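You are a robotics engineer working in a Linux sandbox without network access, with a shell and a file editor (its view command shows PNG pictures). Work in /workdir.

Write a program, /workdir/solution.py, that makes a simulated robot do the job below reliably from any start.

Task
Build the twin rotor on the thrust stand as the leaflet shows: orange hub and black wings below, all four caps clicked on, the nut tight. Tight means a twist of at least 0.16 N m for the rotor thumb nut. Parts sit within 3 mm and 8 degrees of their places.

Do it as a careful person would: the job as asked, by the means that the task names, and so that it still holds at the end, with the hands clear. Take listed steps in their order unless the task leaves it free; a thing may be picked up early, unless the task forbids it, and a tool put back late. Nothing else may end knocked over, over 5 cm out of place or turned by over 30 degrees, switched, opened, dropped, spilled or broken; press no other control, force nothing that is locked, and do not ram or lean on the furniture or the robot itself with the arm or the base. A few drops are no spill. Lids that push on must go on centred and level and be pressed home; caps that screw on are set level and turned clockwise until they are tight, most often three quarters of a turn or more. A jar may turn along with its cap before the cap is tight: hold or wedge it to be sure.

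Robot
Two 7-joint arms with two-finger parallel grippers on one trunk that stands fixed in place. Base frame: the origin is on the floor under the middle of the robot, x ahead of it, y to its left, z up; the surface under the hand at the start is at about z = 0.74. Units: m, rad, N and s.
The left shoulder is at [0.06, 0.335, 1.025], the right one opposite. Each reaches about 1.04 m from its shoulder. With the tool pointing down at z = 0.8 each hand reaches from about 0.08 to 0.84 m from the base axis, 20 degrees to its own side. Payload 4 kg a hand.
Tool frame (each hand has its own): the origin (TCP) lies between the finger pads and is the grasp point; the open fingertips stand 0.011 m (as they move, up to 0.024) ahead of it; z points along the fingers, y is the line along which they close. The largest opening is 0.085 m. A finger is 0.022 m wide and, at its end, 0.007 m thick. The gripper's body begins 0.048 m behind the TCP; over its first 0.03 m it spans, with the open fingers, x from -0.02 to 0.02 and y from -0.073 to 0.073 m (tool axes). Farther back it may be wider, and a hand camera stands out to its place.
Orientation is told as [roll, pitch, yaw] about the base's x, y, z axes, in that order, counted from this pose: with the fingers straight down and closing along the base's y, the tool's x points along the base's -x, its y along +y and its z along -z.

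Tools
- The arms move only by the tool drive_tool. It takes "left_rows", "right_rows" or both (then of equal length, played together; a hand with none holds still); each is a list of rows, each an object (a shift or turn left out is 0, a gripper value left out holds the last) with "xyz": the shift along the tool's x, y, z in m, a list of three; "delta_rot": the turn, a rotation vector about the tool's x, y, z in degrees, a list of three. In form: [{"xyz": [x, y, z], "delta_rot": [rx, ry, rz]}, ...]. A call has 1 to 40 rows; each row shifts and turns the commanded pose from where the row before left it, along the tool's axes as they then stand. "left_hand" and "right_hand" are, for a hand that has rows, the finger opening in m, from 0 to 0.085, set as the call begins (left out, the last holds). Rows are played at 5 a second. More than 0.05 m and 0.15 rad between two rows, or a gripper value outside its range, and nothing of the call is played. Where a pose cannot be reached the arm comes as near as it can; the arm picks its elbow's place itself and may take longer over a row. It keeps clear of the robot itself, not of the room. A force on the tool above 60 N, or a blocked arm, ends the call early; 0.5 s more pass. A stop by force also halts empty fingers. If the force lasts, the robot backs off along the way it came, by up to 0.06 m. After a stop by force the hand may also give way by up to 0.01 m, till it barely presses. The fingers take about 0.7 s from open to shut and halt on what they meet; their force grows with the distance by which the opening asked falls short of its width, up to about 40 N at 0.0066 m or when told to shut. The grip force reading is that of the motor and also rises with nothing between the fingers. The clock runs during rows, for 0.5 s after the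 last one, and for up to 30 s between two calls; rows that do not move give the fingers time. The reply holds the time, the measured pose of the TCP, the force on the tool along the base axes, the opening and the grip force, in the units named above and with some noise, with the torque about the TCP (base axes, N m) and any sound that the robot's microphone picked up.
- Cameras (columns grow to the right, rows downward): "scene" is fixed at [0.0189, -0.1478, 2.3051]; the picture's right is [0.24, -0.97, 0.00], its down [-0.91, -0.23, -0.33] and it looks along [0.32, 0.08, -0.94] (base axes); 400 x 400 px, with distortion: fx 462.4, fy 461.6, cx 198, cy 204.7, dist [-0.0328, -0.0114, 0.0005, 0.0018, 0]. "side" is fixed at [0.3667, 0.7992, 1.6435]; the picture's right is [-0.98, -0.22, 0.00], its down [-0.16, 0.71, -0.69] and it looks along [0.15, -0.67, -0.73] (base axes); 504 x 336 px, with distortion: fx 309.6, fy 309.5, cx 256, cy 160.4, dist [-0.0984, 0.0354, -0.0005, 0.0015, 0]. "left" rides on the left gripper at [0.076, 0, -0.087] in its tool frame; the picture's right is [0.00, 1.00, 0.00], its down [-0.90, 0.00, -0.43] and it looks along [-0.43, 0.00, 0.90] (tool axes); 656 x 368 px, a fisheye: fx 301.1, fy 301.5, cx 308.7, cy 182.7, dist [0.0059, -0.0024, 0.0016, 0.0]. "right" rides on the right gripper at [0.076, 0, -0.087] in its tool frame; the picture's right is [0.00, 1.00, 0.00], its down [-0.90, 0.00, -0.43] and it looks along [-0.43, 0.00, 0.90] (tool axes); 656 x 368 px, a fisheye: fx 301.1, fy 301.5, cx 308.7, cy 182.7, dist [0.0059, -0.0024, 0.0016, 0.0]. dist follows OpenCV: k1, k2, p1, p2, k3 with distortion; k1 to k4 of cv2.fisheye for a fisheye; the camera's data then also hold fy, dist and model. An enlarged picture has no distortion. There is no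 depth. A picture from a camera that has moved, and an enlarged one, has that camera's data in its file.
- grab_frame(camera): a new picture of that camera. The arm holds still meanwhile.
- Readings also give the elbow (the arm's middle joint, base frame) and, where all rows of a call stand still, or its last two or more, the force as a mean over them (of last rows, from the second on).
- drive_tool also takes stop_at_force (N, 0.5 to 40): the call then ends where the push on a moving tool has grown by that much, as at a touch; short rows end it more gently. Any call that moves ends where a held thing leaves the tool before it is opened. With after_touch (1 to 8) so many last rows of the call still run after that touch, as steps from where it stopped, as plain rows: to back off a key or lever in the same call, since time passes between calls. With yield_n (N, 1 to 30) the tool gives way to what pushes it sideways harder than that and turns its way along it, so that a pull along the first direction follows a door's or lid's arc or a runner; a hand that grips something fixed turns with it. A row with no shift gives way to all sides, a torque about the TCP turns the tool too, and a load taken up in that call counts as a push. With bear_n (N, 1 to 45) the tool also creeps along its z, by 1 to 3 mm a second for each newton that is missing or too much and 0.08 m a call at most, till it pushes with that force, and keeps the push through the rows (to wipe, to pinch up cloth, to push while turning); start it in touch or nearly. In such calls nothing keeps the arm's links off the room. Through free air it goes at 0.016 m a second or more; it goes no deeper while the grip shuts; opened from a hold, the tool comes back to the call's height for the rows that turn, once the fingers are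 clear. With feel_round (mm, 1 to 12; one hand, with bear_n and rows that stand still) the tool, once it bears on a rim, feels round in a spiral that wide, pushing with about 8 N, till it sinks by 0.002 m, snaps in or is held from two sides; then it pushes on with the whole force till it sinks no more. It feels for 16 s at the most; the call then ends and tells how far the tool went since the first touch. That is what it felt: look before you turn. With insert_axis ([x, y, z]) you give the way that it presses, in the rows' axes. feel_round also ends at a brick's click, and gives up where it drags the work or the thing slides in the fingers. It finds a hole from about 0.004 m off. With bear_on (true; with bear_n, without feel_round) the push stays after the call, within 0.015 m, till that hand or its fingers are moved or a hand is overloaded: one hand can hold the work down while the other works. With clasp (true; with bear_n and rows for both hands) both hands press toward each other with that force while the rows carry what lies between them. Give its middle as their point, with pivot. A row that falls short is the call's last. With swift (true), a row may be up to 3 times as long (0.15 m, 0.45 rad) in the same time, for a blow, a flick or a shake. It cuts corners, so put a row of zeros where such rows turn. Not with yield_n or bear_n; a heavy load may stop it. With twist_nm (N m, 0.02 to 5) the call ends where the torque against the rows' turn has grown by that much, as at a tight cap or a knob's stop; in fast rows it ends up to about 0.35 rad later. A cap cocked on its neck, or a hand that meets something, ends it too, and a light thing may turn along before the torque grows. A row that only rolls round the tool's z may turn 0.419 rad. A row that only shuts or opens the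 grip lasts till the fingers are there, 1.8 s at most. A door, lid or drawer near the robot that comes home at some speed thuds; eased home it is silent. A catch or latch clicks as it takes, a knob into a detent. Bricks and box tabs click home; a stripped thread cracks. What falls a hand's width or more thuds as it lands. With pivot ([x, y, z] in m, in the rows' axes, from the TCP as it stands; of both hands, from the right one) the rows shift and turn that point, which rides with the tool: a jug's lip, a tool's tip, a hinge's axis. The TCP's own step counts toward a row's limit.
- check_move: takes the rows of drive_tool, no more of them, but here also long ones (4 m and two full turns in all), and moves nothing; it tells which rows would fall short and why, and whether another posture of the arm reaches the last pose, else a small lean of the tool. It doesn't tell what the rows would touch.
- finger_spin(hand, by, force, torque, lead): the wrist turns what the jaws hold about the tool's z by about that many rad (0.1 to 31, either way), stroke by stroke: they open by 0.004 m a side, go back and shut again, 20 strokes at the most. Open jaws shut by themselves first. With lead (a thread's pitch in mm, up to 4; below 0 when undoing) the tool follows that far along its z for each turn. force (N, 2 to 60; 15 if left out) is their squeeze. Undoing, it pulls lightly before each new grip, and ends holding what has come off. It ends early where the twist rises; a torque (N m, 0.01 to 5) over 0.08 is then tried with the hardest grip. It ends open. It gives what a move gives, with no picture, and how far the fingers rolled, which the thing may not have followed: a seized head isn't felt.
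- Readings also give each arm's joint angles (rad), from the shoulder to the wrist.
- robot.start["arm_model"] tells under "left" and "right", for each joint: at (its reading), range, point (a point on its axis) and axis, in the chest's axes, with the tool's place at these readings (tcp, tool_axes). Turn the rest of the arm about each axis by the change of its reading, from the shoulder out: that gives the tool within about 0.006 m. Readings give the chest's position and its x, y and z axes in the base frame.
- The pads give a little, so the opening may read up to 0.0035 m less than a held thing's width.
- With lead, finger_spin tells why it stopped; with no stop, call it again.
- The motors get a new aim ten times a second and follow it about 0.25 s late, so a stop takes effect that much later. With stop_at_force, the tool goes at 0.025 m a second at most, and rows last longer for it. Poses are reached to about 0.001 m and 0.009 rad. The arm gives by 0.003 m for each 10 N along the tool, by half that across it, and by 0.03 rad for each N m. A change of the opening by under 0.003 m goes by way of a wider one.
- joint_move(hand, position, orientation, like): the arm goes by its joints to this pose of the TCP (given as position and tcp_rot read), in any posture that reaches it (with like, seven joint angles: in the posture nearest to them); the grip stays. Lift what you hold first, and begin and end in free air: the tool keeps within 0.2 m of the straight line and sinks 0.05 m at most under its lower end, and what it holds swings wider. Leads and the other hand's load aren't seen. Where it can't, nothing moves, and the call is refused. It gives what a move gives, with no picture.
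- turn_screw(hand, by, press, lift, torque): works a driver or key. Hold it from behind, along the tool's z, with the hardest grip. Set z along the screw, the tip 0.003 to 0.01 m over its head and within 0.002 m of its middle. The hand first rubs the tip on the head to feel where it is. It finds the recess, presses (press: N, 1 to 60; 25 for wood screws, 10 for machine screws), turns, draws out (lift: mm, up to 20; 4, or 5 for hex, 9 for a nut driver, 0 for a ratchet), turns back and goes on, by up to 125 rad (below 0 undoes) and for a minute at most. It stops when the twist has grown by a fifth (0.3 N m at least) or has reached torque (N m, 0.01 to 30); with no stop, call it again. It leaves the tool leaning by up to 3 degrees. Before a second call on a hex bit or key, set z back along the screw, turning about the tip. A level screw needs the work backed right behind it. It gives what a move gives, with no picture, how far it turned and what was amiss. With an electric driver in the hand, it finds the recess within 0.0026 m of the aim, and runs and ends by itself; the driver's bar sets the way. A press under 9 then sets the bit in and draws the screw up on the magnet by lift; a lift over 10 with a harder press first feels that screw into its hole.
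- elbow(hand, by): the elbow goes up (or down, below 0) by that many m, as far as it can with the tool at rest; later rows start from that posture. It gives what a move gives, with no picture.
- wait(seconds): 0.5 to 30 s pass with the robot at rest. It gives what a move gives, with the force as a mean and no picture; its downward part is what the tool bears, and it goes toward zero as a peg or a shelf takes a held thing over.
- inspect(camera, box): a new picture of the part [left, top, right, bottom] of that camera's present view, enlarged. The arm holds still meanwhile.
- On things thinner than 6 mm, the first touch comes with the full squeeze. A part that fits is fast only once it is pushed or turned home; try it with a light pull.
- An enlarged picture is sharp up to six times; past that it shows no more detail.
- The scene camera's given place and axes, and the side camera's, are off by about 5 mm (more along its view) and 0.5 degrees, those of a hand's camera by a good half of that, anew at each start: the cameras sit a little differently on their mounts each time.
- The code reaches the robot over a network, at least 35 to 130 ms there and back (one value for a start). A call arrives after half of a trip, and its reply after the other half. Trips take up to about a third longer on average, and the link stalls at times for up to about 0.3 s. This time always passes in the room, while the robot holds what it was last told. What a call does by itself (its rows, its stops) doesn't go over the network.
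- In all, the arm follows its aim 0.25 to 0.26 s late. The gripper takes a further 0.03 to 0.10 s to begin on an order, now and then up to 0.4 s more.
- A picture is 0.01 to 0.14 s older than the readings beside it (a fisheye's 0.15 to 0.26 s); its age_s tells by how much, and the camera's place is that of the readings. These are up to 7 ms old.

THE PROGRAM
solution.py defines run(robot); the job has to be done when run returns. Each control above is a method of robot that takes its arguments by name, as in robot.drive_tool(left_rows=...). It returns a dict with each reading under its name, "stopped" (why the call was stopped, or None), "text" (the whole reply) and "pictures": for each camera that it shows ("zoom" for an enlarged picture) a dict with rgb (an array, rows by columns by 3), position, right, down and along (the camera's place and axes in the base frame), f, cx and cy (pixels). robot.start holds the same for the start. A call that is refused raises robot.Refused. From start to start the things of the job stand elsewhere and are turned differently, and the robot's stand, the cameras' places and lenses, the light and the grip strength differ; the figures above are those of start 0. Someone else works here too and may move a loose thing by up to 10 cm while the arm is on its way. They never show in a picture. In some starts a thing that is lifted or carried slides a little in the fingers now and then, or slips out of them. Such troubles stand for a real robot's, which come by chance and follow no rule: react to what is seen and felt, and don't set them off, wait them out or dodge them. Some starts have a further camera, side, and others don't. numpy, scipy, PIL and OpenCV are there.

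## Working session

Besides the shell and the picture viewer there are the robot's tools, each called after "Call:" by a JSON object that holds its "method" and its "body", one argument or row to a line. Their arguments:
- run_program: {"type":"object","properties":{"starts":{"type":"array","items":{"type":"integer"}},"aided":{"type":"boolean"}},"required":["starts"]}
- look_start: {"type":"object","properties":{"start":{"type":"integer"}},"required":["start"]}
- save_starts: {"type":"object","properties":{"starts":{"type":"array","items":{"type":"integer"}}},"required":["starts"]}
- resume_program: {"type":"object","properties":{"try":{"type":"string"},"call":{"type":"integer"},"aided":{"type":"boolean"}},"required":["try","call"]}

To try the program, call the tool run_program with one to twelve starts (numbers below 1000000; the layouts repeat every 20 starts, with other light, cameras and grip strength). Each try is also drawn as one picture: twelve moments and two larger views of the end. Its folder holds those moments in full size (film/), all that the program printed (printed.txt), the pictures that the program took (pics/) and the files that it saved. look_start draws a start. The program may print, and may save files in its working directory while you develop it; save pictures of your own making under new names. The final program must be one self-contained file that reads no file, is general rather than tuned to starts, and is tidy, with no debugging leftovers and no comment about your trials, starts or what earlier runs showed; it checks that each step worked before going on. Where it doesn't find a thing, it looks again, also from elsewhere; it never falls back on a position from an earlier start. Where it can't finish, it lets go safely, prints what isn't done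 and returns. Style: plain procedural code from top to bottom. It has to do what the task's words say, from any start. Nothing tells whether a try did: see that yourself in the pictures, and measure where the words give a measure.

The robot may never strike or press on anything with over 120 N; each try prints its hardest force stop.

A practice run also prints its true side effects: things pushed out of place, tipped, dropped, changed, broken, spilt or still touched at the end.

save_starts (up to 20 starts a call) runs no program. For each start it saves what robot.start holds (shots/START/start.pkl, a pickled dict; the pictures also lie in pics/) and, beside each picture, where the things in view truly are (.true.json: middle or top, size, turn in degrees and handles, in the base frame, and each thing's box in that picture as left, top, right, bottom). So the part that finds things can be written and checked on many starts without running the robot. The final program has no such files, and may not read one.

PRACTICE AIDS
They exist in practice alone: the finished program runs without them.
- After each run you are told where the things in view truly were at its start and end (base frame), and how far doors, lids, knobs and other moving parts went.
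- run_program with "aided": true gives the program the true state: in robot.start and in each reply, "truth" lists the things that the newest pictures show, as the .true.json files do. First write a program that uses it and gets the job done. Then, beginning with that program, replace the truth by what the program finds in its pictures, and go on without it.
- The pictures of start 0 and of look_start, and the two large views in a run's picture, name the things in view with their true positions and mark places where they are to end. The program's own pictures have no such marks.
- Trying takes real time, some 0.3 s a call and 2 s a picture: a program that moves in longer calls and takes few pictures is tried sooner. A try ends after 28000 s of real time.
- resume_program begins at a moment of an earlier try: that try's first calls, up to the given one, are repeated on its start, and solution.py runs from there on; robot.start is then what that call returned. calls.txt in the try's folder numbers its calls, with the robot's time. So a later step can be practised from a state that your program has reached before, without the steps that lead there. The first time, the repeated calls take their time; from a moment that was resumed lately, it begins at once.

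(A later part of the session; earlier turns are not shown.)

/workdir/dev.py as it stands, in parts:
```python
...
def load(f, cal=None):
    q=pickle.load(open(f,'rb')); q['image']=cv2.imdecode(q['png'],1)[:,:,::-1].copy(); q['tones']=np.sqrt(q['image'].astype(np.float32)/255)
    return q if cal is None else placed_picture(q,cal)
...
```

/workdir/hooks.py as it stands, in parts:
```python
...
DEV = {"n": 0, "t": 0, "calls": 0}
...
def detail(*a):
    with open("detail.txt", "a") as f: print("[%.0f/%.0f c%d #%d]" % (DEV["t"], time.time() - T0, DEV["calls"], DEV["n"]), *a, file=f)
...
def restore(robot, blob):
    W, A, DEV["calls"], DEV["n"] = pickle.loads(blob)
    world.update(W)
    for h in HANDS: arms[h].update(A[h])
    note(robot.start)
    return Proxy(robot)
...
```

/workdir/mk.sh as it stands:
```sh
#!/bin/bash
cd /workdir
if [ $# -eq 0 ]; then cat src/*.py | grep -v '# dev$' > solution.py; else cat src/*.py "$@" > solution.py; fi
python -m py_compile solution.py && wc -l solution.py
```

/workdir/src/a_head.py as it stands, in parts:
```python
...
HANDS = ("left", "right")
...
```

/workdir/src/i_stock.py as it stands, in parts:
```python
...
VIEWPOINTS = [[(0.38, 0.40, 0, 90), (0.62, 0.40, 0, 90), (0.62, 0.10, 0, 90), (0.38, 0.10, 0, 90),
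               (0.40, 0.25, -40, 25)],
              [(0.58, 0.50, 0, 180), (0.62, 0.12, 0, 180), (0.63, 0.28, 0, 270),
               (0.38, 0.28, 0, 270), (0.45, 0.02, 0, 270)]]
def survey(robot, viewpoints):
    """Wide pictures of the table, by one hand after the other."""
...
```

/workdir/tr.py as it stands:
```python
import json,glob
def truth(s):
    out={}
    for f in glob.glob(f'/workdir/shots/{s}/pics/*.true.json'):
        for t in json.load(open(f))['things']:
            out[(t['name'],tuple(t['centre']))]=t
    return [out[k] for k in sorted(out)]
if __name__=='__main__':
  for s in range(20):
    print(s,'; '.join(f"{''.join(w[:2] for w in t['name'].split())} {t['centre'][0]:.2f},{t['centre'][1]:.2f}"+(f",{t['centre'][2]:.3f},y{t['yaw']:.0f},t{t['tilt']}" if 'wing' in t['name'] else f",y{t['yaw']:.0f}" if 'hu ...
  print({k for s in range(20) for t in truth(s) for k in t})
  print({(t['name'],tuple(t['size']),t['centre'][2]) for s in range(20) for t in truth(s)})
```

```bash
cd /workdir && cat src/j_work.py
```

```text
# ---------------------------------------------------------------- picking up

def portrait(robot, hand, kind, place, margin=0.012):
    """A picture of a part and its close surroundings."""
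    corners = SHAPES[kind]["corners"]
    return snap(robot, hand, carried(place, corners).mean(0),
                np.linalg.norm(np.ptp(corners, axis=0)) / 2 + margin)


def ending_in(path, tool):
    """A path shifted and turned from its viewpoint on, so that it ends in a tool frame."""
    return np.vstack([path[:2], path[2:] + tool_pose(tool, path[-1, 5]) - path[-1]])


def grips_it(hand, kind):
    return -3.5 * MM < arms[hand]["width"] - WIDTH[kind] < 1.5 * MM


def check_grip(hand, kind):
    if not grips_it(hand, kind):
        raise Setback(f"the fingers are {arms[hand]['width'] / MM:.1f} mm apart")


def look_closely(robot, plan):
    """Goes to the viewpoint of a part and measures where it lies; a wing is seen twice."""
    hand, part, path = plan["hand"], plan["part"], plan["fetch"]
    kind, pictures = part["kind"], []
    if "wing" in kind:
        set_out(robot, hand, path, 2, opening=0.085)
        pictures.append(portrait(robot, hand, kind, part["place"]))
    set_out(robot, hand, path, 3, opening=plan["opening"], first=2 * len(pictures))
    pictures.append(portrait(robot, hand, kind, part["place"]))
    screens = screens_near(part)
    place, _ = fit(SHAPES[kind], part["place"], pictures, looseness(kind), screens,
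                   spans=(4, 2.5, 1.5, 1, 0.6, 0.6))
    _, share = fit(SHAPES[kind], place, pictures[-1:], np.zeros(6), screens, spans=(0.6,))
    detail("   seen", fmt(place), "%.2f" % share, "moved", fmt(inverse(part["place"]) @ place))  # dev
    if share < 0.6 or gap(place, part["place"]) > 0.006:
        world["doubts"].append((kind, part["place"]))
        raise Setback("it isn't where it was")
    part["place"] = unrolled(place) if "wing" in kind else place


def pick_up(robot, plan):
    """Picks a part up; the arm's load then tells its frame in the tool's."""
    hand, part = plan["hand"], plan["part"]
    kind, arm = part["kind"], arms[hand]
    look_closely(robot, plan)
    path = ending_in(plan["fetch"], part["place"] @ plan["grasp"])
    keep_way(hand, path)
    travel(robot, hand, np.vstack([between(path[2:4], 0.005), between(path[3:], 0.003)]),
           rest=1, stop_at_force=7)
    drive(robot, hand, [], rest=3, opening=0.0)
    detail("   shut", "%.1f" % (arm["width"] * 1000), arm["force"], DEV["reply"][hand + "_grip_force"], fmt(inverse(tool_frame(path[-1])) @ arm["tool"]))  # dev
    if not grips_it(hand, kind):
        drive(robot, hand, [], rest=3, opening=plan["opening"])
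        raise Setback("the fingers didn't get it")
    held = inverse(arm["tool"]) @ part["place"] @ plan["picked"]
    if "wing" in kind:
        held = unrolled(held, np.array([0.0, 1.0, 0.0]))
    held[1, 3] = 0.0
    arm["load"] = {"part": part, "held": held}
    world["things"] = without(part, world["things"])
    withdraw(robot, hand)
    check_grip(hand, kind)


# ---------------------------------------------------------------- measuring before a part goes on

def outline_shift(model, first, second, picture, screens):
    """How far the edges of a shape in a picture are apart for two frames of it."""
    points, normals = visible_edges(model, second, picture, screens)
    shifts = pixels(picture, carried(second, points)) - pixels(picture, carried(first, points))
    return np.sqrt(np.mean((shifts * normals).sum(1) ** 2)) * pixel_size(picture, second)


def measure_held(picture, load):
    """Measures a part in the fingers; tells whether it has slid there."""
    kind, tool = load["part"]["kind"], picture["tool"]
    model, expected = SHAPES[kind], tool @ load["held"]
    screens = screens_of(thing for thing in world["things"] if thing.get("mounted"))
    twist = 3 if PERIOD[kind] else 0
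    if PERIOD[kind] and "wing" not in kind:
        expected = best_places(model, expected @ grid(0, 0, 0, 0, 0, (15, 1.5)), [picture], MM)[0]
    pads = frame(*(tool @ [0, 0, 0.012, 1])[:3], yaw=heading(tool @ frame(yaw=np.pi / 2)) - np.pi / 2)
    place, share = fit(model, expected, [picture], [0.25, 0.3, 0.25, 0.2, 0.2, twist], screens,
                       pivot=pads, spans=(1.5, 1, 0.6, 0.5))
    slides = pads @ grid((9, 1.5), 0, (9, 1.5), 0, (15, 3), 0) @ inverse(pads) @ expected
    slid, slid_share = max((fit(model, guess, [picture], [2, 0.3, 4, 0.5, 6, twist], screens,
                                prior=expected, pivot=pads, spans=(1.5, 1, 0.6, 0.5, 0.5, 0.5))
                            for guess in [place, *best_places(model, slides, [picture], 1.5 * MM,
                                                              screens, 3)]),
                           key=lambda result: result[1] - 10 * np.linalg.norm(result[0][:, 3] - place[:, 3]))
    detail("   held", fmt(inverse(tool @ load["held"]) @ place), "%.2f" % share, "slid", fmt(inverse(tool @ load["held"]) @ slid), "%.2f" % slid_share, "shift %.2f" % (1000 * outline_shift(model, place, slid, picture, screens)))  # dev
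    if max(share, slid_share) < 0.4:
        raise Setback("it doesn't show in the fingers as it should")
    has_slid = (slid_share > share + 0.15
                and outline_shift(model, place, slid, picture, screens) > 0.55 * MM)
    load["held"] = inverse(picture["reading"]) @ (slid if has_slid else place)
    return has_slid


def turn_hub(hub, place):
    """Notes a new frame of a hub, which takes its wings and caps along."""
    change = place @ inverse(hub["place"])
    for thing in world["things"]:
        if thing is hub or thing.get("base") == hub["kind"]:
            thing["place"] = change @ thing["place"]


def measure_hub(picture, hub, screens=()):
    """Measures how far a hub has turned on the shaft."""
    model, screens = SHAPES[hub["kind"]], screens_near(hub) + list(screens)
    place = hub["place"].copy()
    place[:2, 3] = world["stand"][:2, 3]
    place = best_places(model, place @ grid(0, 0, 0, 0, 0, (18, 1.5)), [picture], MM, screens)[0]
    place, share = fit(model, place, [picture], [0.3, 0.3, 0.05, 0, 0, 2], screens,
                       spans=(1.5, 1, 0.6, 0.5))
    detail("   hub", fmt(inverse(world["stand"]) @ place), "%.2f" % share)  # dev
    if share > 0.55:
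        turn_hub(hub, place)


# ---------------------------------------------------------------- putting on and putting down

# Sideways shifts (mm) with which a part is tried again where it doesn't go on.
NUDGES = [(0, 0), (0, 0), (0.9, 0), (-0.9, 0), (0, 0.9), (0, -0.9), (2, 0), (-2, 0)]
# How far above its seat the nut comes to rest on the thread, and the thread's pitch (mm).
THREAD, PITCH = 8 * MM, 1.25


def load_frame(hand):
    return arms[hand]["tool"] @ arms[hand]["load"]["held"]


def height_over(hand, seat):
    return load_frame(hand)[2, 3] - seat[2, 3]


def pose_over(hand, seat, height):
    """The tool's pose that has its load at a height over a seat."""
    return shifted(tool_pose(seat @ inverse(arms[hand]["load"]["held"]), arms[hand]["aim"][5]),
                   dz=height)


def lower(robot, hand, seat, stages, force):
    """Lowers the load through stages of (height over its seat, step) until it bears with a force."""
    poses = [arms[hand]["aim"]]
    for height, step in stages:
        goal = pose_over(hand, seat, height)
        if goal[2] < poses[-1][2]:
            poses += list(between([poses[-1], goal], step)[1:])
    reply = drive(robot, hand, poses[1:], rest=1, stop_at_force=force)
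    detail("   lower to %.1f:" % (stages[-1][0] * 1000), fmt(inverse(seat) @ load_frame(hand)), arms[hand]["force"], "STOP" if reply["stopped"] else "", sounds(reply))  # dev
    return reply


def slide_on(robot, hand, seat, rim):
    """Slides the load down its shaft or pin, slowly past each edge; returns the last reply."""
    narrow = rim - 0.022 if rim > 0.03 else rim - 0.004
    stages = [(rim + 0.002, 0.002), (narrow, 0.0012), (0.004, 0.005 if rim > 0.03 else 0.002),
              (-0.003, 0.0015)]
    for count, (x, y) in enumerate(NUDGES):
        nudged = seat @ frame(x * MM, y * MM)
        if count:
            travel(robot, hand, [pose_over(hand, nudged, height_over(hand, seat) + 0.004)], rest=1)
        reply = lower(robot, hand, nudged, stages, 10)
        check_grip(hand, arms[hand]["load"]["part"]["kind"])
        if height_over(hand, seat) < min(0.005, rim / 2):
            return reply
    return None


def bring_path(hand, goal, seat):
    """The path on which the load, as it is held, comes to a seat, and what that takes."""
    load = arms[hand]["load"]
    kind, held = load["part"]["kind"], load["held"][None]
    paths = place_paths(hand, seat @ inverse(held), goal)
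    cost = path_costs(hand, paths, kind, held, WIDTH[kind] + 0.008, world["things"], slack=0.0015)
    return paths[0], cost[0]


def line_up(robot, plan):
    """Measures the load, and the hub that it goes on, and brings it plumb above its seat."""
    hand, goal = plan["hand"], plan["goal"]
    kind, load, base = goal["kind"], arms[hand]["load"], named(goal["base"], world["things"])
    check_grip(hand, kind)
    if "hub" in goal["base"]:
        picture = snap(robot, hand, (load_frame(hand) + base["place"])[:3, 3] / 2, 0.07)
        has_slid = measure_held(picture, load)
        measure_hub(picture, base, [(SHAPES[kind]["solids"], load_frame(hand))])
    else:
        has_slid = measure_held(portrait(robot, hand, kind, load_frame(hand)), load)
    seat = base["place"] @ goal["local"] @ plan["placed"]
    if has_slid and np.isinf(bring_path(hand, goal, seat)[1]):
        raise Setback("it has slid too far in the fingers")
    plan["bring"] = ending_in(plan["bring"], frame(z=0.002) @ seat @ inverse(load["held"]))
    keep_way(hand, plan["bring"])
    travel(robot, hand, plan["bring"][2:4], rest=1, step=0.012)


def take_up_again(robot, hand, seat):
    """Follows a part that has left the fingers over its seat, and grips it there."""
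    kind = arms[hand]["load"]["part"]["kind"]
    drive(robot, hand, [], rest=3, opening=WIDTH[kind] + 0.008)
    reply = lower(robot, hand, seat, [(0.001, 0.004)], 7)
    drive(robot, hand, [], rest=3, opening=WIDTH[kind] + 0.008 if reply["stopped"] else 0.0)
    check_grip(hand, kind)
    return reply


def thread_on(robot, plan):
    """Brings the load down its shaft or pin as far as it slides; returns the last reply."""
    hand, goal = plan["hand"], plan["goal"]
    base, short = named(goal["base"], world["things"]), THREAD * (goal["kind"] == "nut")
    landing = goal["local"] @ plan["placed"] @ frame(z=short)
    try:
        set_out(robot, hand, plan["bring"], 3)
        for _ in range(2):
            line_up(robot, plan)
            if reply := slide_on(robot, hand, base["place"] @ landing, goal["rim"] - short):
                return reply
            travel(robot, hand, plan["bring"][3:1:-1], rest=3, step=0.012)
    except Setback:
        if grips_it(hand, goal["kind"]) or gap(load_frame(hand), base["place"] @ landing) > 0.004:
            raise
        return take_up_again(robot, hand, base["place"] @ landing)
    raise Setback("it doesn't go on")


def click_on(robot, hand, seat, reply):
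    """Presses a cap until it snaps onto its pin."""
    for force in (20, 35):
        if "snap" not in reply["text"]:
            reply = lower(robot, hand, seat, [(-0.0006 * force, 0.001)], force)
    if "snap" not in reply["text"] and height_over(hand, seat) > 0.0005:
        raise Setback("it doesn't click on")


def spin(robot, hand, by):
    """Turns the nut; returns how far the fingers rolled and whether it then bore the full twist."""
    arm = arms[hand]
    wrist = arm["joints"][6]
    reply = note(robot.finger_spin(hand=hand, by=by, force=15, torque=0.3, lead=np.sign(by) * PITCH))
    restart_aim(hand, arm["aim"][5] + SIDE[hand] * (wrist - arm["joints"][6]))
    detail("   spin", fmt(load_frame(hand)), arm["force"], arm["width"], reply["stopped"], [k for k in reply if not re.match("left|right|chest", k)], "\n      " + extra(reply))  # dev
    return abs(reply["fingers rolled"]), "rose to the torque asked for" in reply["text"]


def screw_on(robot, hand):
    """Spins the nut down until it is tight and turns no more; backs it off if it binds early."""
    start, turned = arms[hand]["aim"], 0.0
    for _ in range(10):
        rolled, bears = spin(robot, hand, 31)
        turned += rolled
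        if bears and rolled < 0.2:
            if turned / (2 * np.pi) * PITCH * MM > THREAD / 2:
                travel(robot, hand, [start], rest=1)
                return True
            turned -= spin(robot, hand, -turned - 2)[0]
    return False


def square_hub(robot, hand, hub, local):
    """Turns a hub back to its place by the part that has just gone on its pin."""
    square = named(hub["kind"], finished_rotor())["place"]
    turn = wrap(heading(square) - heading(hub["place"]), np.pi)
    if abs(turn) > 1.5 * DEG:
        turn_hub(hub, hub["place"] @ frame(yaw=turn))
        seat = hub["place"] @ local
        drive(robot, hand, [pose_over(hand, seat, height_over(hand, seat))], rest=2, step=0.002)
        detail("   squared by %.1f" % (turn / DEG))  # dev


def let_go(robot, hand, place, **marks):
    """Takes the push off the load, opens the fingers and notes where the part now is."""
    arm = arms[hand]
    part = arm["load"]["part"]
    if arm["force"][2] > 3:
        drive(robot, hand, [shifted(arm["aim"], dz=arm["tool"][2, 3] - arm["aim"][2])], rest=1)
    if arm["width"] < WIDTH[part["kind"]] + 0.004:
        drive(robot, hand, [], rest=3, opening=WIDTH[part["kind"]] + 0.008)
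    part.update(place=place, **marks)
    world["things"].append(part)
    arm["load"] = None


def shows_in_place(robot, hand, part):
    """Whether a picture shows a part on its seat; it also tells how its hub is turned."""
    kind = part["kind"]
    picture = snap(robot, hand, part["place"][:3, 3] + [0, 0, 0.01], 0.07)
    if "hub" in kind or "hub" in part["base"]:
        measure_hub(picture, part if "hub" in kind else named(part["base"], world["things"]))
    sigma = [0.5, 0.5, 3, 0, 3 * ("wing" in kind), 3 * (PERIOD[kind] > 0)]
    place, share = fit(SHAPES[kind], part["place"], [picture], sigma, screens_near(part))
    detail("   after", fmt(inverse(part["place"]) @ place), "%.2f" % share)  # dev
    return share > 0.4 and abs(place[2, 3] - part["place"][2, 3]) < 0.003


def check_seated(robot, hand, part, viewpoint):
    """Looks at a part that has been put on, and from high above if that leaves a doubt."""
    rise = shifted(arms[hand]["aim"], dz=viewpoint[2] - arms[hand]["aim"][2])
    travel(robot, hand, [rise, viewpoint], rest=3, step=0.012)
    if shows_in_place(robot, hand, part):
        return
    withdraw(robot, hand)
    point = carried(part["place"], np.array([[0, 0, 0.01]]))[0]
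    for pose in view_poses(hand, point, 0.3, 0.0, SIDE[hand] * np.array([100, 190, 250]) * DEG):
        drive(robot, hand, [pose], rest=3, opening=0.085)
        if shows_in_place(robot, hand, part):
            return
    world["things"] = without(part, world["things"])
    raise Setback("it doesn't show in its place")


def put_on(robot, plan):
    """Puts the load on its shaft or pin, makes it fast and checks that it sits there."""
    hand, goal = plan["hand"], plan["goal"]
    kind, base, local = goal["kind"], named(goal["base"], world["things"]), goal["local"] @ plan["placed"]
    reply = thread_on(robot, plan)
    if kind == "cap":
        click_on(robot, hand, base["place"] @ local, reply)
    if kind == "nut" and not screw_on(robot, hand):
        print("Not done: the nut doesn't come tight")
    if "hub" in goal["base"]:
        square_hub(robot, hand, base, local)
    let_go(robot, hand, base["place"] @ local, mounted=True, base=goal["base"])
    path = plan["bring"]
    check_seated(robot, hand, plan["part"],
                 path[2] if "hub" in goal["base"] else shifted(path[4], dz=0.035))


def put_down(robot, hand, seat, path):
    """Sets the load down on the table."""
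    set_out(robot, hand, path, 3)
    lower(robot, hand, seat, [(0.008, 0.004), (-0.005, 0.0015)], 4)
    check_grip(hand, arms[hand]["load"]["part"]["kind"])
    let_go(robot, hand, load_frame(hand))


def unload(robot, hand):
    """Sets down what a hand still holds after a setback."""
    arm = arms[hand]
    if arm["load"] and not grips_it(hand, arm["load"]["part"]["kind"]):
        arm["load"] = None
    for spot in free_seats(arm["load"]["part"]) if arm["load"] else []:
        goal, kind = table_goal(None, spot), arm["load"]["part"]["kind"]
        for seat in spot @ likenesses(kind)[::1 if PERIOD[kind] else 3]:
            path, cost = bring_path(hand, goal, seat)
            if cost < 3 and in_reach(robot, hand, path):
                return put_down(robot, hand, seat, path)
    return None


# ---------------------------------------------------------------- the job

def steps_done():
    return sum("base" in thing for thing in world["things"])


def choose_plan(robot, failures):
    """The easiest way to go on that the arms can follow; ways that have failed count as harder."""
    options = next_plans(steps_done())
    options.sort(key=lambda plan: plan["cost"] + 0.6 * failures.count((plan["hand"], plan["grip"])))
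    for plan in options[:12]:
        if all(in_reach(robot, plan["hand"], plan[path]) for path in ("fetch", "bring")):
            return plan
        detail("   not in reach", describe(plan), DEV["check"])  # dev
    raise Setback("no way to it is found")


def clear_hands(robot):
    """Draws both hands back, empties and parks them."""
    for hand in HANDS:
        withdraw(robot, hand)
        unload(robot, hand)
        park(robot, hand)


def do_step(robot, look_first):
    """Puts on the next part, looking round again after each setback; tells whether it is on."""
    index, failures, plan = steps_done(), [], None
    for _ in range(14):
        try:
            if look_first:
                clear_hands(robot)
                take_stock(robot)
            look_first, plan = False, None
            plan = choose_plan(robot, failures)
            log(plan["goal"]["kind"], describe(plan))  # dev
            pick_up(robot, plan)
            if plan["goal"]["base"] == "table":
                put_down(robot, plan["hand"], plan["goal"]["seat"] @ plan["placed"], plan["bring"])
            else:
                put_on(robot, plan)
            park(robot, plan["hand"])
        except (Setback, robot.Refused) as setback:
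            print(f"{STEPS[index][0]}: {setback}")
            log("   SETBACK", setback)  # dev
            failures.append(plan and (plan["hand"], plan["grip"]))
            look_first = True
        if steps_done() > index or failures.count(None) > 2:
            break
    return steps_done() > index, look_first


def build(robot, look_first=True):
    worked = True
    while worked and steps_done() < len(STEPS):
        checkpoint(steps_done())  # dev
        worked, look_first = do_step(robot, look_first)
    for _ in range(3):
        try:
            clear_hands(robot)
            break
        except (Setback, robot.Refused) as setback:
            print(f"clearing the hands: {setback}")
    if steps_done() < len(STEPS):
        print("Not done:", ", ".join(kind for kind, _, _ in STEPS[steps_done():]))


def run(robot):
    wake(robot)
    build(robot)
```

```bash
cd /workdir && cat hooks.py close.py drop.py dev.py; ls runs | tail -20
```

```text
# ================================================================ DEV HOOKS
import pickle, time, re, copy
np.set_printoptions(precision=2, suppress=True, linewidth=170)
T0 = time.time()
DEV = {"n": 0, "t": 0, "calls": 0}
def fmt(T):
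    return '[%.1f %.1f %.1f | %.1f %.1f %.1f]' % (*(T[:3,3]*1000), *Rotation.from_matrix(T[:3,:3]).as_euler('xyz',degrees=True))
_snap, _run = snap, run
class Proxy:
    def __init__(self, robot): self._r = robot; self.start = robot.start; self.Refused = robot.Refused
    def __getattr__(self, name):
        def call(**kw):
            DEV["calls"] += 1
            rows = kw.get("left_rows", kw.get("right_rows"))
            if rows: DEV["last"] = [round(1000 * np.linalg.norm(r["xyz"]), 1) for r in ([rows[0]] * 3 + rows)[-4:]]
            try: r = getattr(self._r, name)(**kw)
            except self._r.Refused as e:
                detail("REFUSED", name, e); raise
            if name == "check_move": DEV["check"] = r["text"][:200]
            if "t" in r: DEV["t"] = r["t"]; DEV["reply"] = r
            with open("replies.txt", "a") as f:
                f.write("%d %s %s\n%s\n" % (DEV["calls"], name, {k: (len(v) if k.endswith("rows") else v) for k, v in kw.items()}, r.get("text")))
            return r
        return call
def extra(reply):
    return " / ".join(l for l in reply["text"].splitlines() if not re.match("t:|left_|right_|chest|(left|right) joints allow", l))
def sounds(reply):
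    return " ".join(l for l in reply["text"].splitlines() if re.search("sound|click|thud|crack|microphone|heard", l))
def snap(robot, hand, point, radius):
    p = _snap(robot, hand, point, radius)
    DEV["n"] += 1
    q = {k: v for k, v in p.items() if k not in ("tones", "image")}
    q["png"] = cv2.imencode(".png", p["image"][:, :, ::-1])[1]; q["t"] = DEV["t"]
    q["calibration"] = arms[hand]["calibration"].copy(); q["things"] = world.get("things"); q["grey"] = arms[hand].get("grey")
    pickle.dump(q, open("s%03d.pkl" % DEV["n"], "wb"))
    p["n"] = DEV["n"]
    return p
def detail(*a):
    with open("detail.txt", "a") as f: print("[%.0f/%.0f c%d #%d]" % (DEV["t"], time.time() - T0, DEV["calls"], DEV["n"]), *a, file=f)
def innovation(hand, miss, spread):
    with open("aim.txt", "a") as f: print(DEV["calls"], hand, *(miss / np.repeat([MM, DEG], 3)).round(2), "|", *(np.sqrt(np.diag(spread)) / np.repeat([MM, DEG], 3)).round(2), "|", *DEV["last"], file=f)
def log(*a):
    detail(*a)
def describe(pl):
    G = pl['hold']; t = lean(G @ FINGERS_DOWN) / DEG * (1 if G[2, 0] <= 1e-6 else -1)
    return '%s tilt %+.0f grip %d cost %.1f from %s to %s' % (pl['hand'], t, pl['grip'], pl['cost'], fmt(pl["part"]["place"]), pl['goal']['base'] if pl['goal']['base'] != 'table' else 'TABLE ' + fmt(pl['goal']['seat']))
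def checkpoint(index):
    A = {h: dict(a, lens=dict(a["lens"], rgb=np.zeros(a["lens"]["rgb"].shape[:2] + (0,)))) for h, a in arms.items()}
    pickle.dump((world, A, DEV["calls"], DEV["n"]), open("state%02d.pkl" % index, "wb"))
    detail("checkpoint", index)
def restore(robot, blob):
    W, A, DEV["calls"], DEV["n"] = pickle.loads(blob)
    world.update(W)
    for h in HANDS: arms[h].update(A[h])
    note(robot.start)
    return Proxy(robot)
def run(robot):
    _run(Proxy(robot))
    print("steps %d" % steps_done(), "sim %.0f s, real %.0f s, %d pictures" % (DEV["t"], time.time() - T0, DEV["n"]))

def run(robot):
    import glob
    tool = robot.start["left_position"]
    for s in (0, 4, 7, 9):
        last = open(f"/workdir/runs/017_start{s}/calls.txt").read().split()[-3]
        if abs(float(last) - robot.start["t"]) < 1.5: break
    robot = restore(robot, open(f"/workdir/runs/017_start{s}/state01.pkl", "rb").read())
    DEV["n"] = 100
    D, T = pickle.load(open(f"/workdir/runs/017_start{s}/drops.pkl", "rb"))
    seen, index = [], []
    for t in sorted(T, key=lambda t: t["centre"][1]):
        if ("wing" in t["name"] and "rest" not in t["name"] or t["tilt"] > 6 and "stand" not in t["name"] and "leaf" not in t["name"] or "nut" in t["name"]) and t["centre"][2] > 0.7 and not any(np.allclose(t["centre"], c, atol=0.01) for c in seen):
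            seen.append(t["centre"])
            c = np.array(t["centre"]); hand = "left" if c[1] > 0 else "right"
            other = "right" if hand == "left" else "left"
            if apart(PARK[other], arms[other]["tool"]) > 0.02: park(robot, other)
            poses = np.vstack([view_poses(hand, c, d, tilt * DEG, np.arange(0, 360, 30) * DEG) for d, tilt in ((0.24, 0), (0.24, 20))])
            cost = strain(hand, np.stack([ready(hand, poses), aloft(hand, poses), poses], 1)) + hand_crowding(tool_frame(along_paths(np.stack([aloft(hand, poses), poses], 1), 4)), 0.085, world["things"])
            poses = poses[cost < 2.5]
            if len(poses) < 3: detail("few", t); continue
            eyes = (tool_frame(poses) @ MOUNT)[:, :3, 3]
            chosen = [eyes[:, 2].argmin()]
            while len(chosen) < 3: chosen.append(np.linalg.norm(eyes[:, None] - eyes[chosen], axis=2).min(1).argmax())
            ns = []
            for pose in sorted(poses[chosen], key=lambda p: p[5]):
                drive(robot, hand, [aloft(hand, arms[hand]["aim"]), ready(hand, pose), aloft(hand, pose), pose], rest=3)
                ns.append(snap(robot, hand, c, 0.1 if "wing" in t["name"] else 0.06 if "hub" in t["name"] else 0.04)["n"])
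            drive(robot, hand, [aloft(hand, arms[hand]["aim"]), ready(hand, pose)])
            index.append((t, ns))
    pickle.dump(index, open("index.pkl", "wb"))

def run(robot):
    robot = Proxy(robot)
    wake(robot)
    take_stock(robot)
    rng = np.random.default_rng(int(world["things"][-1]["place"][0, 3] * 1e5))
    parts = [t for t in world["things"] if t["kind"] in WIDTH]
    drops = []
    for part in parts:
        try:
            kind = part["kind"]
            seat = frame(0.42, 0.3 * np.sign(part["place"][1, 3]), TABLE + 0.15)
            options = [p for p in plans([part], table_goal(kind, seat), world["things"]) if p["cost"] < 7][:8]
            if not options: continue
            plan = options[rng.integers(len(options))]
            hand = plan["hand"]
            set_out(robot, hand, plan["fetch"], 3, opening=plan["opening"] + 0.004)
            travel(robot, hand, np.vstack([between(plan["fetch"][2:4], 0.008), between(plan["fetch"][3:], 0.004)]), rest=1, stop_at_force=7)
            drive(robot, hand, [], rest=3, opening=0.0)
            check_grip(hand, kind)
            level = rng.random() < 0.6
            height = rng.uniform(0.1, 0.27) if level else 0.3
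            top = plan["fetch"][1].copy(); top[2] = plan["fetch"][4][2] + height
            if not level: top[3:5] = 0
            travel(robot, hand, [plan["fetch"][3], plan["fetch"][2], top])
            tilt = lean(arms[hand]["tool"] @ inverse(plan["hold"])) / DEG
            where = arms[hand]["tool"][:3, 3].copy()
            drive(robot, hand, [shifted(top, dz=0.01)], rest=3, opening=0.085)
            drops.append((kind, round(height, 2), round(tilt), where.round(3).tolist()))
            detail("drop", drops[-1])
            arms[hand]["way"] = []
            world["things"] = without(part, world["things"])
            drive(robot, hand, [aloft(hand, arms[hand]["aim"]), plan["fetch"][0]])
            park(robot, hand)
        except (Setback, robot.Refused) as e:
            detail("SETBACK", part["kind"], e)
            drive(robot, hand, [], rest=3, opening=0.085)
            park(robot, hand)
    T = {}
    for cam in ("scene", "side"):
        try:
            r = robot.grab_frame(camera=cam)
            T.update({(t["name"], tuple(np.round(t["centre"], 2))): t for t in (r["truth"]["things"] if isinstance(r["truth"], dict) else r["truth"])})
        except Exception as e: detail("truth", e)
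    pickle.dump((drops, list(T.values())), open("drops.pkl", "wb"))
    checkpoint(0)
    for v in VIEWPOINTS: survey(robot, v)
    checkpoint(1)
import glob, pickle, sys, time, json
for _f in sorted(glob.glob('/workdir/src/*.py'))+['/workdir/devutil.py']: exec(compile(open(_f).read(),_f,'exec'))
np.set_printoptions(precision=3,suppress=True,linewidth=170)
from tr import truth
def load(f, cal=None):
    q=pickle.load(open(f,'rb')); q['image']=cv2.imdecode(q['png'],1)[:,:,::-1].copy(); q['tones']=np.sqrt(q['image'].astype(np.float32)/255)
    return q if cal is None else placed_picture(q,cal)
def pics(run, *ns):
    fs=[f'/workdir/runs/{run}/s{n:03d}.pkl' for n in ns] if ns else sorted(glob.glob(f'/workdir/runs/{run}/s[0-9]*.pkl'))
    return [load(f) for f in fs]
NAMES={'ring motor':'motor','orange rotor hub':'orange hub','blue rotor hub':'blue hub','black rotor wing':'black wing','white rotor wing':'white wing','spacer sleeve':'spacer','solar panel':'panel','pin cap':'cap','rotor thumb nut':'nut'}
def true_frame(t):
    k=NAMES[t['name']]; T=frame(*t['centre'],0,0,t['yaw']*DEG)
    if 'wing' in k: return T@frame(pitch=(t['tilt']*DEG if t['tilt'] in(3,) else 0))@frame(-.0705,0,-.005)
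    return T@frame(z=-t['size'][2]/2)
def true_parts(s): return [(NAMES[t['name']],true_frame(t)) for t in truth(s%20) if t['name'] in NAMES]
STARTS=[0,1,4,6,7,8,9,11,13,14,17,19]
012_start19
012_start6
013_start0
014_start0
015_start0
015_start1
015_start19
015_start6
016_start10
016_start12
016_start15
016_start16
016_start18
016_start2
016_start3
016_start5
017_start0
017_start4
017_start7
017_start9
```

Call:
{"method": "resume_program", "body": {
  "try": "017_start4",
  "call": 203
}}

```text
start 4: the program ran to its end; ended at 709 s after 61 calls; force stops 0; side effects: rt cap low0 on the floor; rt cap high0 on the floor; rt wing high1 on the floor; picture: runs/018_start4/film.png
truly, at the start (base frame, m): ring motor middle [0.472, -0.055, 0.75], turned -50.0 degrees; orange rotor hub middle [0.441, 0.36, 0.757], turned 4.0 degrees; black rotor wing middle [0.737, -0.048, 0.748], turned -167.0 degrees; black rotor wing middle [0.676, 0.428, 0.744], turned 87.0 degrees; spacer sleeve middle [0.454, 0.169, 0.75], turned -119.0 degrees; ring motor middle [0.61, -0.162, 0.75], turned 152.0 degrees; blue rotor hub middle [0.761, -0.246, 0.757], turned -15.0 degrees; white rotor wing middle [0.494, -0.541, 0.744], turned -49.0 degrees; white rotor wing middle [0.437, -0.193, 0.744], turned 44.0 degrees; solar panel middle [0.573, 0.1, 0.748], turned 31.0 degrees; pin cap middle [0.458, 0.444, 0.747], turned -121.0 degrees; pin cap middle [0.774, 0.301, 0.747], turned 80.0 degrees; pin cap middle [0.476, -0.383, 0.747], turned 9.0 degrees; pin cap middle [0.77, -0.435, 0.747], turned 167.0 degrees; rotor thumb nut middle [0.747, -0.167, 0.748], turned -18.0 degrees
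truly, at the end (base frame, m): ring motor middle [0.471, -0.068, 0.762], turned -70.0 degrees; orange rotor hub middle [0.455, 0.368, 0.757], turned 4.0 degrees; black rotor wing middle [0.717, -0.034, 0.749], turned -177.0 degrees; black rotor wing middle [0.76, 0.457, 0.744], turned 106.0 degrees; spacer sleeve middle [0.532, 0.458, 0.751], turned 165.0 degrees; ring motor middle [0.64, -0.289, 0.755], turned 160.0 degrees; blue rotor hub middle [0.752, -0.288, 0.751], turned -18.0 degrees; white rotor wing middle [0.508, -0.507, 0.745], turned 17.0 degrees; white rotor wing middle [0.005, -0.355, 0.004], turned -161.0 degrees; solar panel middle [0.568, 0.113, 0.748], turned 32.0 degrees; pin cap middle [-0.285, 0.713, 0.008], turned 91.0 degrees; pin cap middle [0.7, 0.236, 0.748], turned 34.0 degrees; pin cap middle [0.934, 0.444, 0.008], turned 179.0 degrees; pin cap middle [0.735, -0.454, 0.747], turned -88.0 degrees; rotor thumb nut middle [0.734, -0.318, 0.748], turned 158.0 degrees; wing rest middle [0.635, 0.245, 0.745], turned 90.0 degrees
```

Call:
{"method": "resume_program", "body": {
  "try": "017_start9",
  "call": 225
}}

```text
start 9: the program ran to its end; ended at 812 s after 70 calls; force stops 0; side effects: rt cap low0 is still touched; picture: runs/019_start9/film.png
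truly, at the start (base frame, m): ring motor middle [0.47, 0.269, 0.75], turned -113.0 degrees; orange rotor hub middle [0.428, 0.439, 0.757], turned -122.0 degrees; black rotor wing middle [0.56, 0.333, 0.751], turned 111.0 degrees; black rotor wing middle [0.579, 0.534, 0.744], turned 119.0 degrees; spacer sleeve middle [0.624, 0.088, 0.75], turned -147.0 degrees; ring motor middle [0.454, -0.245, 0.75], turned 100.0 degrees; blue rotor hub middle [0.543, -0.048, 0.757], turned -133.0 degrees; white rotor wing middle [0.384, 0.051, 0.744], turned 148.0 degrees; white rotor wing middle [0.382, 0.225, 0.744], turned 107.0 degrees; solar panel middle [0.76, 0.088, 0.748], turned 158.0 degrees; pin cap middle [0.345, 0.342, 0.747], turned 175.0 degrees; pin cap middle [0.734, 0.235, 0.747], turned 68.0 degrees; pin cap middle [0.451, -0.083, 0.747], turned -57.0 degrees; pin cap middle [0.491, -0.116, 0.747], turned 171.0 degrees; rotor thumb nut middle [0.706, -0.106, 0.748], turned -72.0 degrees; wing rest middle [0.585, -0.205, 0.745], turned -90.0 degrees
truly, at the end (base frame, m): ring motor middle [0.452, 0.514, 0.75], turned 117.0 degrees; orange rotor hub middle [0.503, 0.483, 0.751], turned 59.0 degrees; black rotor wing middle [0.549, 0.318, 0.748], turned 44.0 degrees; black rotor wing middle [0.564, 0.52, 0.745], turned 143.0 degrees; spacer sleeve middle [0.623, 0.088, 0.75], turned -137.0 degrees; ring motor middle [0.443, -0.266, 0.75], turned 94.0 degrees; blue rotor hub middle [0.532, -0.056, 0.757], turned -125.0 degrees; white rotor wing middle [0.386, 0.073, 0.744], turned 125.0 degrees; white rotor wing middle [0.361, 0.229, 0.745], turned -169.0 degrees; solar panel middle [0.777, 0.083, 0.748], turned 152.0 degrees; pin cap middle [0.084,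 0.05, 0.148], turned 123.0 degrees; pin cap middle [0.712, 0.621, 0.747], turned -44.0 degrees; pin cap middle [0.417, -0.009, 0.748], turned -39.0 degrees; pin cap middle [0.485, -0.124, 0.748], turned -166.0 degrees; rotor thumb nut middle [0.565, -0.047, 0.756], turned -148.0 degrees; wing rest middle [0.595, 0.33, 0.745], turned 111.0 degrees
```

Call:
{"method": "resume_program", "body": {
  "try": "017_start0",
  "call": 196
}}

```text
start 0: the program ran to its end; ended at 731 s after 70 calls; force stops 0; side effects: rt cap high1 on the floor; picture: runs/020_start0/film.png
truly, at the start (base frame, m): ring motor middle [0.381, -0.043, 0.75], turned 1.0 degrees; orange rotor hub middle [0.617, 0.228, 0.757], turned 19.0 degrees; black rotor wing middle [0.385, 0.061, 0.744], turned 1.0 degrees; black rotor wing middle [0.483, 0.388, 0.746], turned 78.0 degrees; spacer sleeve middle [0.477, -0.072, 0.75], turned 12.0 degrees; ring motor middle [0.479, 0.124, 0.75], turned 113.0 degrees; blue rotor hub middle [0.614, -0.453, 0.757], turned 102.0 degrees; white rotor wing middle [0.443, -0.418, 0.744], turned -115.0 degrees; white rotor wing middle [0.79, -0.267, 0.744], turned -72.0 degrees; solar panel middle [0.757, 0.002, 0.748], turned -19.0 degrees; pin cap middle [0.56, 0.419, 0.747], turned 77.0 degrees; pin cap middle [0.362, 0.119, 0.747], turned -121.0 degrees; pin cap middle [0.334, -0.174, 0.747], turned 17.0 degrees; pin cap middle [0.476, -0.017, 0.747], turned -136.0 degrees; rotor thumb nut middle [0.648, 0.032, 0.748], turned -130.0 degrees; wing rest middle [0.47, 0.249, 0.745], turned 78.0 degrees
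truly, at the end (base frame, m): ring motor middle [0.341, 0.016, 0.75], turned 1.0 degrees; orange rotor hub middle [0.656, 0.117, 0.751], turned 17.0 degrees; black rotor wing middle [0.397, 0.12, 0.744], turned -48.0 degrees; black rotor wing middle [0.475, 0.393, 0.746], turned 81.0 degrees; spacer sleeve middle [0.393, -0.321, 0.75], turned -77.0 degrees; ring motor middle [0.482, 0.125, 0.75], turned 124.0 degrees; blue rotor hub middle [0.631, -0.452, 0.757], turned 65.0 degrees; white rotor wing middle [0.434, -0.435, 0.744], turned -116.0 degrees; white rotor wing middle [0.941, -0.138, 0.744], turned -63.0 degrees; solar panel middle [0.73, 0.012, 0.748], turned -20.0 degrees; pin cap middle [0.561, 0.42, 0.747], turned 77.0 degrees; pin cap middle [0.427, 0.123, 0.747], turned 56.0 degrees; pin cap middle [0.386, -0.206, 0.747], turned 82.0 degrees; pin cap middle [-0.039, 0.827, 0.008], turned -110.0 degrees; rotor thumb nut middle [0.603, 0.061, 0.758], turned -117.0 degrees; wing rest middle [0.47, 0.248, 0.745], turned 78.0 degrees
```

Call:
{"method": "resume_program", "body": {
  "try": "017_start7",
  "call": 218
}}

```text
start 7: the program ran to its end; ended at 790 s after 70 calls; force stops 0; side effects: none; picture: runs/021_start7/film.png
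truly, at the start (base frame, m): ring motor middle [0.432, 0.179, 0.75], turned -161.0 degrees; orange rotor hub middle [0.601, 0.258, 0.757], turned -171.0 degrees; black rotor wing middle [0.337, 0.458, 0.744], turned 103.0 degrees; black rotor wing middle [0.524, 0.029, 0.745], turned -86.0 degrees; spacer sleeve middle [0.287, 0.161, 0.75], turned -122.0 degrees; ring motor middle [0.31, -0.284, 0.75], turned 82.0 degrees; blue rotor hub middle [0.741, -0.177, 0.757], turned 164.0 degrees; white rotor wing middle [0.3, 0.025, 0.744], turned 43.0 degrees; white rotor wing middle [0.458, -0.318, 0.751], turned -152.0 degrees; solar panel middle [0.654, -0.026, 0.748], turned 66.0 degrees; pin cap middle [0.336, 0.142, 0.747], turned 149.0 degrees; pin cap middle [0.593, 0.145, 0.747], turned -54.0 degrees; pin cap middle [0.36, -0.206, 0.747], turned 79.0 degrees; pin cap middle [0.374, -0.093, 0.747], turned -118.0 degrees; rotor thumb nut middle [0.633, 0.08, 0.748], turned -2.0 degrees
truly, at the end (base frame, m): ring motor middle [0.441, 0.198, 0.75], turned 180.0 degrees; orange rotor hub middle [0.574, 0.233, 0.759], turned -143.0 degrees; black rotor wing middle [0.389, 0.429, 0.745], turned 12.0 degrees; black rotor wing middle [0.524, 0.029, 0.745], turned -86.0 degrees; spacer sleeve middle [0.388, 0.327, 0.75], turned 16.0 degrees; ring motor middle [0.324, -0.32, 0.75], turned 66.0 degrees; blue rotor hub middle [0.682, -0.19, 0.757], turned 162.0 degrees; white rotor wing middle [0.255, 0.052, 0.744], turned 108.0 degrees; white rotor wing middle [0.465, -0.316, 0.751], turned -72.0 degrees; solar panel middle [0.624, -0.037, 0.748], turned 66.0 degrees; pin cap middle [0.348, -0.409, 0.748], turned -97.0 degrees; pin cap middle [0.585, 0.11, 0.748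], turned -126.0 degrees; pin cap middle [0.359, -0.23, 0.747], turned 77.0 degrees; pin cap middle [0.408, -0.08, 0.747], turned 38.0 degrees; rotor thumb nut middle [0.717, -0.117, 0.748], turned 12.0 degrees; wing rest middle [0.485, 0.295, 0.745], turned 90.0 degrees
```

```bash
cd /workdir && ls runs | tail -5 && cat devutil.py && cat > cl.py <<'E'
from dev import *
import sys
for run in sorted(glob.glob('runs/0[12][089][_]*')+glob.glob('runs/021*')):
    try: I=pickle.load(open(run+'/index.pkl','rb'))
    except Exception: continue
    print(run)
    for t,ns in I: print('  ',t['name'],t['centre'],t['tilt'],t['yaw'],ns)
E
python cl.py
```

```text
017_start9
018_start4
019_start9
020_start0
021_start7
def overlay(model, place, picture, screens=(), colour=(0,255,0), im=None):
    im = picture['image'].copy() if im is None else im
    pts, _ = visible_edges(model, place, picture, screens)
    for u, v in pixels(picture, carried(place, pts)):
        cv2.circle(im, (int(round(u*16)), int(round(v*16))), 14, colour, -1, cv2.LINE_AA, 4)
    return im
def show(ims, cols=None, size=None, name='/workdir/mont.png'):
    if size: ims=[cv2.resize(i,None,fx=size/max(i.shape[:2]),fy=size/max(i.shape[:2]),interpolation=cv2.INTER_AREA) for i in ims]
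    cols=cols or len(ims); H=max(i.shape[0] for i in ims); W=max(i.shape[1] for i in ims)
    ims=[np.pad(i,((0,H-i.shape[0]),(0,W-i.shape[1]),(0,0))) for i in ims]
    while len(ims)%cols: ims.append(ims[0]*0)
    cv2.imwrite(name,np.vstack([np.hstack(ims[i:i+cols]) for i in range(0,len(ims),cols)])[:,:,::-1])
def fmt(T):
    return '[%.1f %.1f %.1f | %.1f %.1f %.1f]' % (*(T[:3,3]*1000), *Rotation.from_matrix(T[:3,:3]).as_euler('xyz',degrees=True))
def topview(things, title=''):
    S=things[0]['place']; im=np.full((420,620,3),150,np.uint8)
    COL={'motor':(120,60,0),'cap':(255,0,0),'nut':(255,220,0),'panel':(100,30,30),'orange hub':(255,120,0),'blue hub':(0,0,255),'black wing':(0,0,0),'white wing':(255,255,255),'spacer':(0,200,200),'rest':(200,160,90),'stand':(70,70,70),'leaflet':(230,230,200)}
    for t in sorted(things,key=lambda t:t['kind'] not in FURNITURE):
        if t['kind']=='wall': continue
        for so in SHAPES[t['kind']]['bulk']:
            p=carried(t['place'],skin([so],.004))-S[:3,3]
            uv=np.c_[310-p[:,1]*520,230-p[:,0]*650*.8]
            cv2.fillConvexPoly(im,cv2.convexHull((uv*16).astype(np.int32)),COL[t['kind']],cv2.LINE_AA,4)
    cv2.putText(im,title,(5,20),0,.6,(0,0,0),2)
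    return im
runs/018_start4
   white rotor wing [0.485, -0.573, 0.744] 3 34.0 [101, 102, 103]
   pin cap [0.751, -0.459, 0.747] 180 43.0 [104, 105, 106]
   rotor thumb nut [0.658, -0.325, 0.753] 180 114.0 [107, 108, 109]
   ring motor [0.62, -0.215, 0.752] 7 -178.0 [110, 111, 112]
   white rotor wing [0.418, -0.173, 0.745] 178 40.0 [113, 114, 115]
   black rotor wing [0.715, -0.05, 0.75] 177 -178.0 [116, 117, 118]
   spacer sleeve [0.499, 0.289, 0.751] 90 157.0 [119, 120, 121]
   black rotor wing [0.725, 0.4, 0.744] 3 149.0 [122, 123, 124]
runs/019_start9
   ring motor [0.425, -0.265, 0.75] 180 -3.0 [101, 102, 103]
   rotor thumb nut [0.689, -0.23, 0.748] 180 85.0 [104, 105, 106]
   pin cap [0.405, -0.134, 0.748] 90 36.0 [107, 108, 109]
   white rotor wing [0.368, 0.04, 0.745] 178 151.0 [110, 111, 112]
   white rotor wing [0.341, 0.176, 0.744] 3 154.0 [113, 114, 115]
   black rotor wing [0.59, 0.317, 0.749] 3 31.0 [116, 117, 118]
   pin cap [0.631, 0.518, 0.748] 90 -55.0 [119, 120, 121]
   black rotor wing [0.611, 0.562, 0.745] 178 145.0 [122, 123, 124]
   ring motor [0.519, 0.564, 0.75] 180 -53.0 [125, 126, 127]
runs/020_start0
   ring motor [0.425, -0.265, 0.75] 180 -3.0 [101, 102, 103]
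   rotor thumb nut [0.689, -0.23, 0.748] 180 85.0 [104, 105, 106]
   pin cap [0.405, -0.134, 0.748] 90 36.0 [107, 108, 109]
   white rotor wing [0.368, 0.04, 0.745] 178 151.0 [110, 111, 112]
   white rotor wing [0.341, 0.176, 0.744] 3 154.0 [113, 114, 115]
   black rotor wing [0.59, 0.317, 0.749] 3 31.0 [116, 117, 118]
   pin cap [0.631, 0.518, 0.748] 90 -55.0 [119, 120, 121]
   black rotor wing [0.611, 0.562, 0.745] 178 145.0 [122, 123, 124]
   ring motor [0.519, 0.564, 0.75] 180 -53.0 [125, 126, 127]
runs/021_start7
   ring motor [0.425, -0.265, 0.75] 180 -3.0 [101, 102, 103]
   rotor thumb nut [0.689, -0.23, 0.748] 180 85.0 [104, 105, 106]
   pin cap [0.405, -0.134, 0.748] 90 36.0 [107, 108, 109]
   white rotor wing [0.368, 0.04, 0.745] 178 151.0 [110, 111, 112]
   white rotor wing [0.341, 0.176, 0.744] 3 154.0 [113, 114, 115]
   black rotor wing [0.59, 0.317, 0.749] 3 31.0 [116, 117, 118]
   pin cap [0.631, 0.518, 0.748] 90 -55.0 [119, 120, 121]
   black rotor wing [0.611, 0.562, 0.745] 178 145.0 [122, 123, 124]
   ring motor [0.519, 0.564, 0.75] 180 -53.0 [125, 126, 127]
```

```bash
cd /workdir && python - <<'E'
import re
s=open('close.py').read()
a=s.index('    tool = robot.start'); b=s.index('    seen, index')
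new='''    robot, s = resumed(robot)
    T = truth_now(robot)
    pickle.dump(([], T), open("drops.pkl", "wb"))
    DEV["n"] = 0
    for v in VIEWPOINTS: survey(robot, v)
    DEV["n"] = 100
'''
open('close.py','w').write(s[:a]+new+s[b:])
open('hooks.py','a').write('''def truth_now(robot):
    T = {}
    for cam in ("scene", "side"):
        try:
            r = robot.grab_frame(camera=cam)
            T.update({(t["name"], tuple(np.round(t["centre"], 2))): t for t in (r["truth"]["things"] if isinstance(r["truth"], dict) else r["truth"])})
        except Exception as e: detail("truth", e)
    return list(T.values())
def resumed(robot):
    def unlike(s):
        A = pickle.load(open(f"/workdir/runs/017_start{s}/state01.pkl", "rb"))[1]
        return sum(np.abs(np.array(robot.start[h + "_joint angles"]) - A[h]["joints"]).sum() for h in HANDS) + 100 * np.abs(np.array(robot.start["chest position"]) - pickle.load(open(f"/workdir/runs/017_start{s}/state01.pkl", "rb"))[0]["chest"][:3, 3]).sum()
    scores = {s: unlike(s) for s in (0, 4, 7, 9)}
    s = min(scores, key=scores.get)
    print("start", s, scores)
    return restore(robot, open(f"/workdir/runs/017_start{s}/state01.pkl", "rb").read()), s
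''')
E
python - <<'E'
import pickle
for s in (0,4,7,9):
    W,A,_,_=pickle.load(open(f'/workdir/runs/017_start{s}/state01.pkl','rb'))
    print(s,W['chest'][:3,3],A['left']['joints'],A['right']['joints'],W['stand'][:2,3])
E
head -c 600 runs/020_start0/replies.txt; ./mk.sh hooks.py close.py
```

```text
0 [0.0000e+00 1.0000e-04 1.0248e+00] [-0.565  0.269 -0.021  1.431  0.009  1.445  1.089] [-0.756  0.278 -0.279  1.429  0.073  1.445  1.019] [0.55502936 0.02000008]
4 [-1.0000e-04  0.0000e+00  1.0249e+00] [-0.564  0.271 -0.017  1.429  0.005  1.447  1.087] [-0.55   0.264  0.002  1.44  -0.002  1.436  1.094] [ 0.60507555 -0.02970579]
7 [ 1.0000e-04 -0.0000e+00  1.0247e+00] [-0.55   0.267  0.003  1.435 -0.003  1.442  1.098] [-0.552  0.267 -0.003  1.435  0.005  1.443  1.084] [0.45483253 0.01995523]
9 [1.0000e-04 1.0000e-04 1.0248e+00] [-0.581  0.265 -0.04   1.438  0.01   1.435  1.084] [-0.857  0.3   -0.415  1.421  0.113  1.447  0.986] [0.55495707 0.06995994]
226 drive_tool {'right_rows': 29}
t: 508.2
left_position: [0.4203, 0.5499, 1.0804]
left_tcp_rot: [0.0, -0.002, 2.602]
left_ft_force: [0.0, -0.5, -0.8]
left_mean force: [0.02, 0.16, 0.11]
left_torque: [-0.01, -0.02, -0.02]
left_width: 0.0849
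left_grip_force: 0.0
left_joint angles: [-0.555, 0.267, -0.005, 1.435, 0.003, 1.442, 1.089]
left_elbow: [0.15, 0.3923, 1.4314]
right_position: [0.416, -0.2844, 0.914]
right_tcp_rot: [-0.005, -0.346, 1.047]
right_ft_force: [-0.4, 0.4, -0.3]
right_mean force: [0.15, -0.09, -0.3]
right_torque: [-0.01, 0.0, 0.0]
right_width: 0.0849
right_grip_force: 0.1
right_j1916 solution.py
```

```bash
cd /workdir && python - <<'E'
s=open('hooks.py').read()
a=s.index('def resumed(robot)')
s=s[:a]+'''def resumed(robot):
    T = truth_now(robot)
    c = [t["centre"] for t in T if "stand" in t["name"] and "leaf" not in t["name"]][0]
    scores = {s: np.linalg.norm(pickle.load(open(f"/workdir/runs/017_start{s}/state01.pkl", "rb"))[0]["stand"][:2, 3] - c[:2]) for s in (0, 4, 7, 9)}
    s = min(scores, key=scores.get)
    print("start", s, scores)
    return restore(robot, open(f"/workdir/runs/017_start{s}/state01.pkl", "rb").read()), s
'''
open('hooks.py','w').write(s)
import pickle
D,T=pickle.load(open('runs/017_start4/drops.pkl','rb'))
print([ (t['name'],t['centre']) for t in T if 'stand' in t['name'] or 'leaf' in t['name']]); print(T[3])
E
./mk.sh hooks.py close.py
```

```text
[]
{'name': 'black rotor wing', 'centre': [0.725, 0.4, 0.744], 'size': [0.159, 0.033, 0.012], 'yaw': 149.0, 'tilt': 3, 'foot_top_z': [0.734, 0.754]}
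1915 solution.py
```

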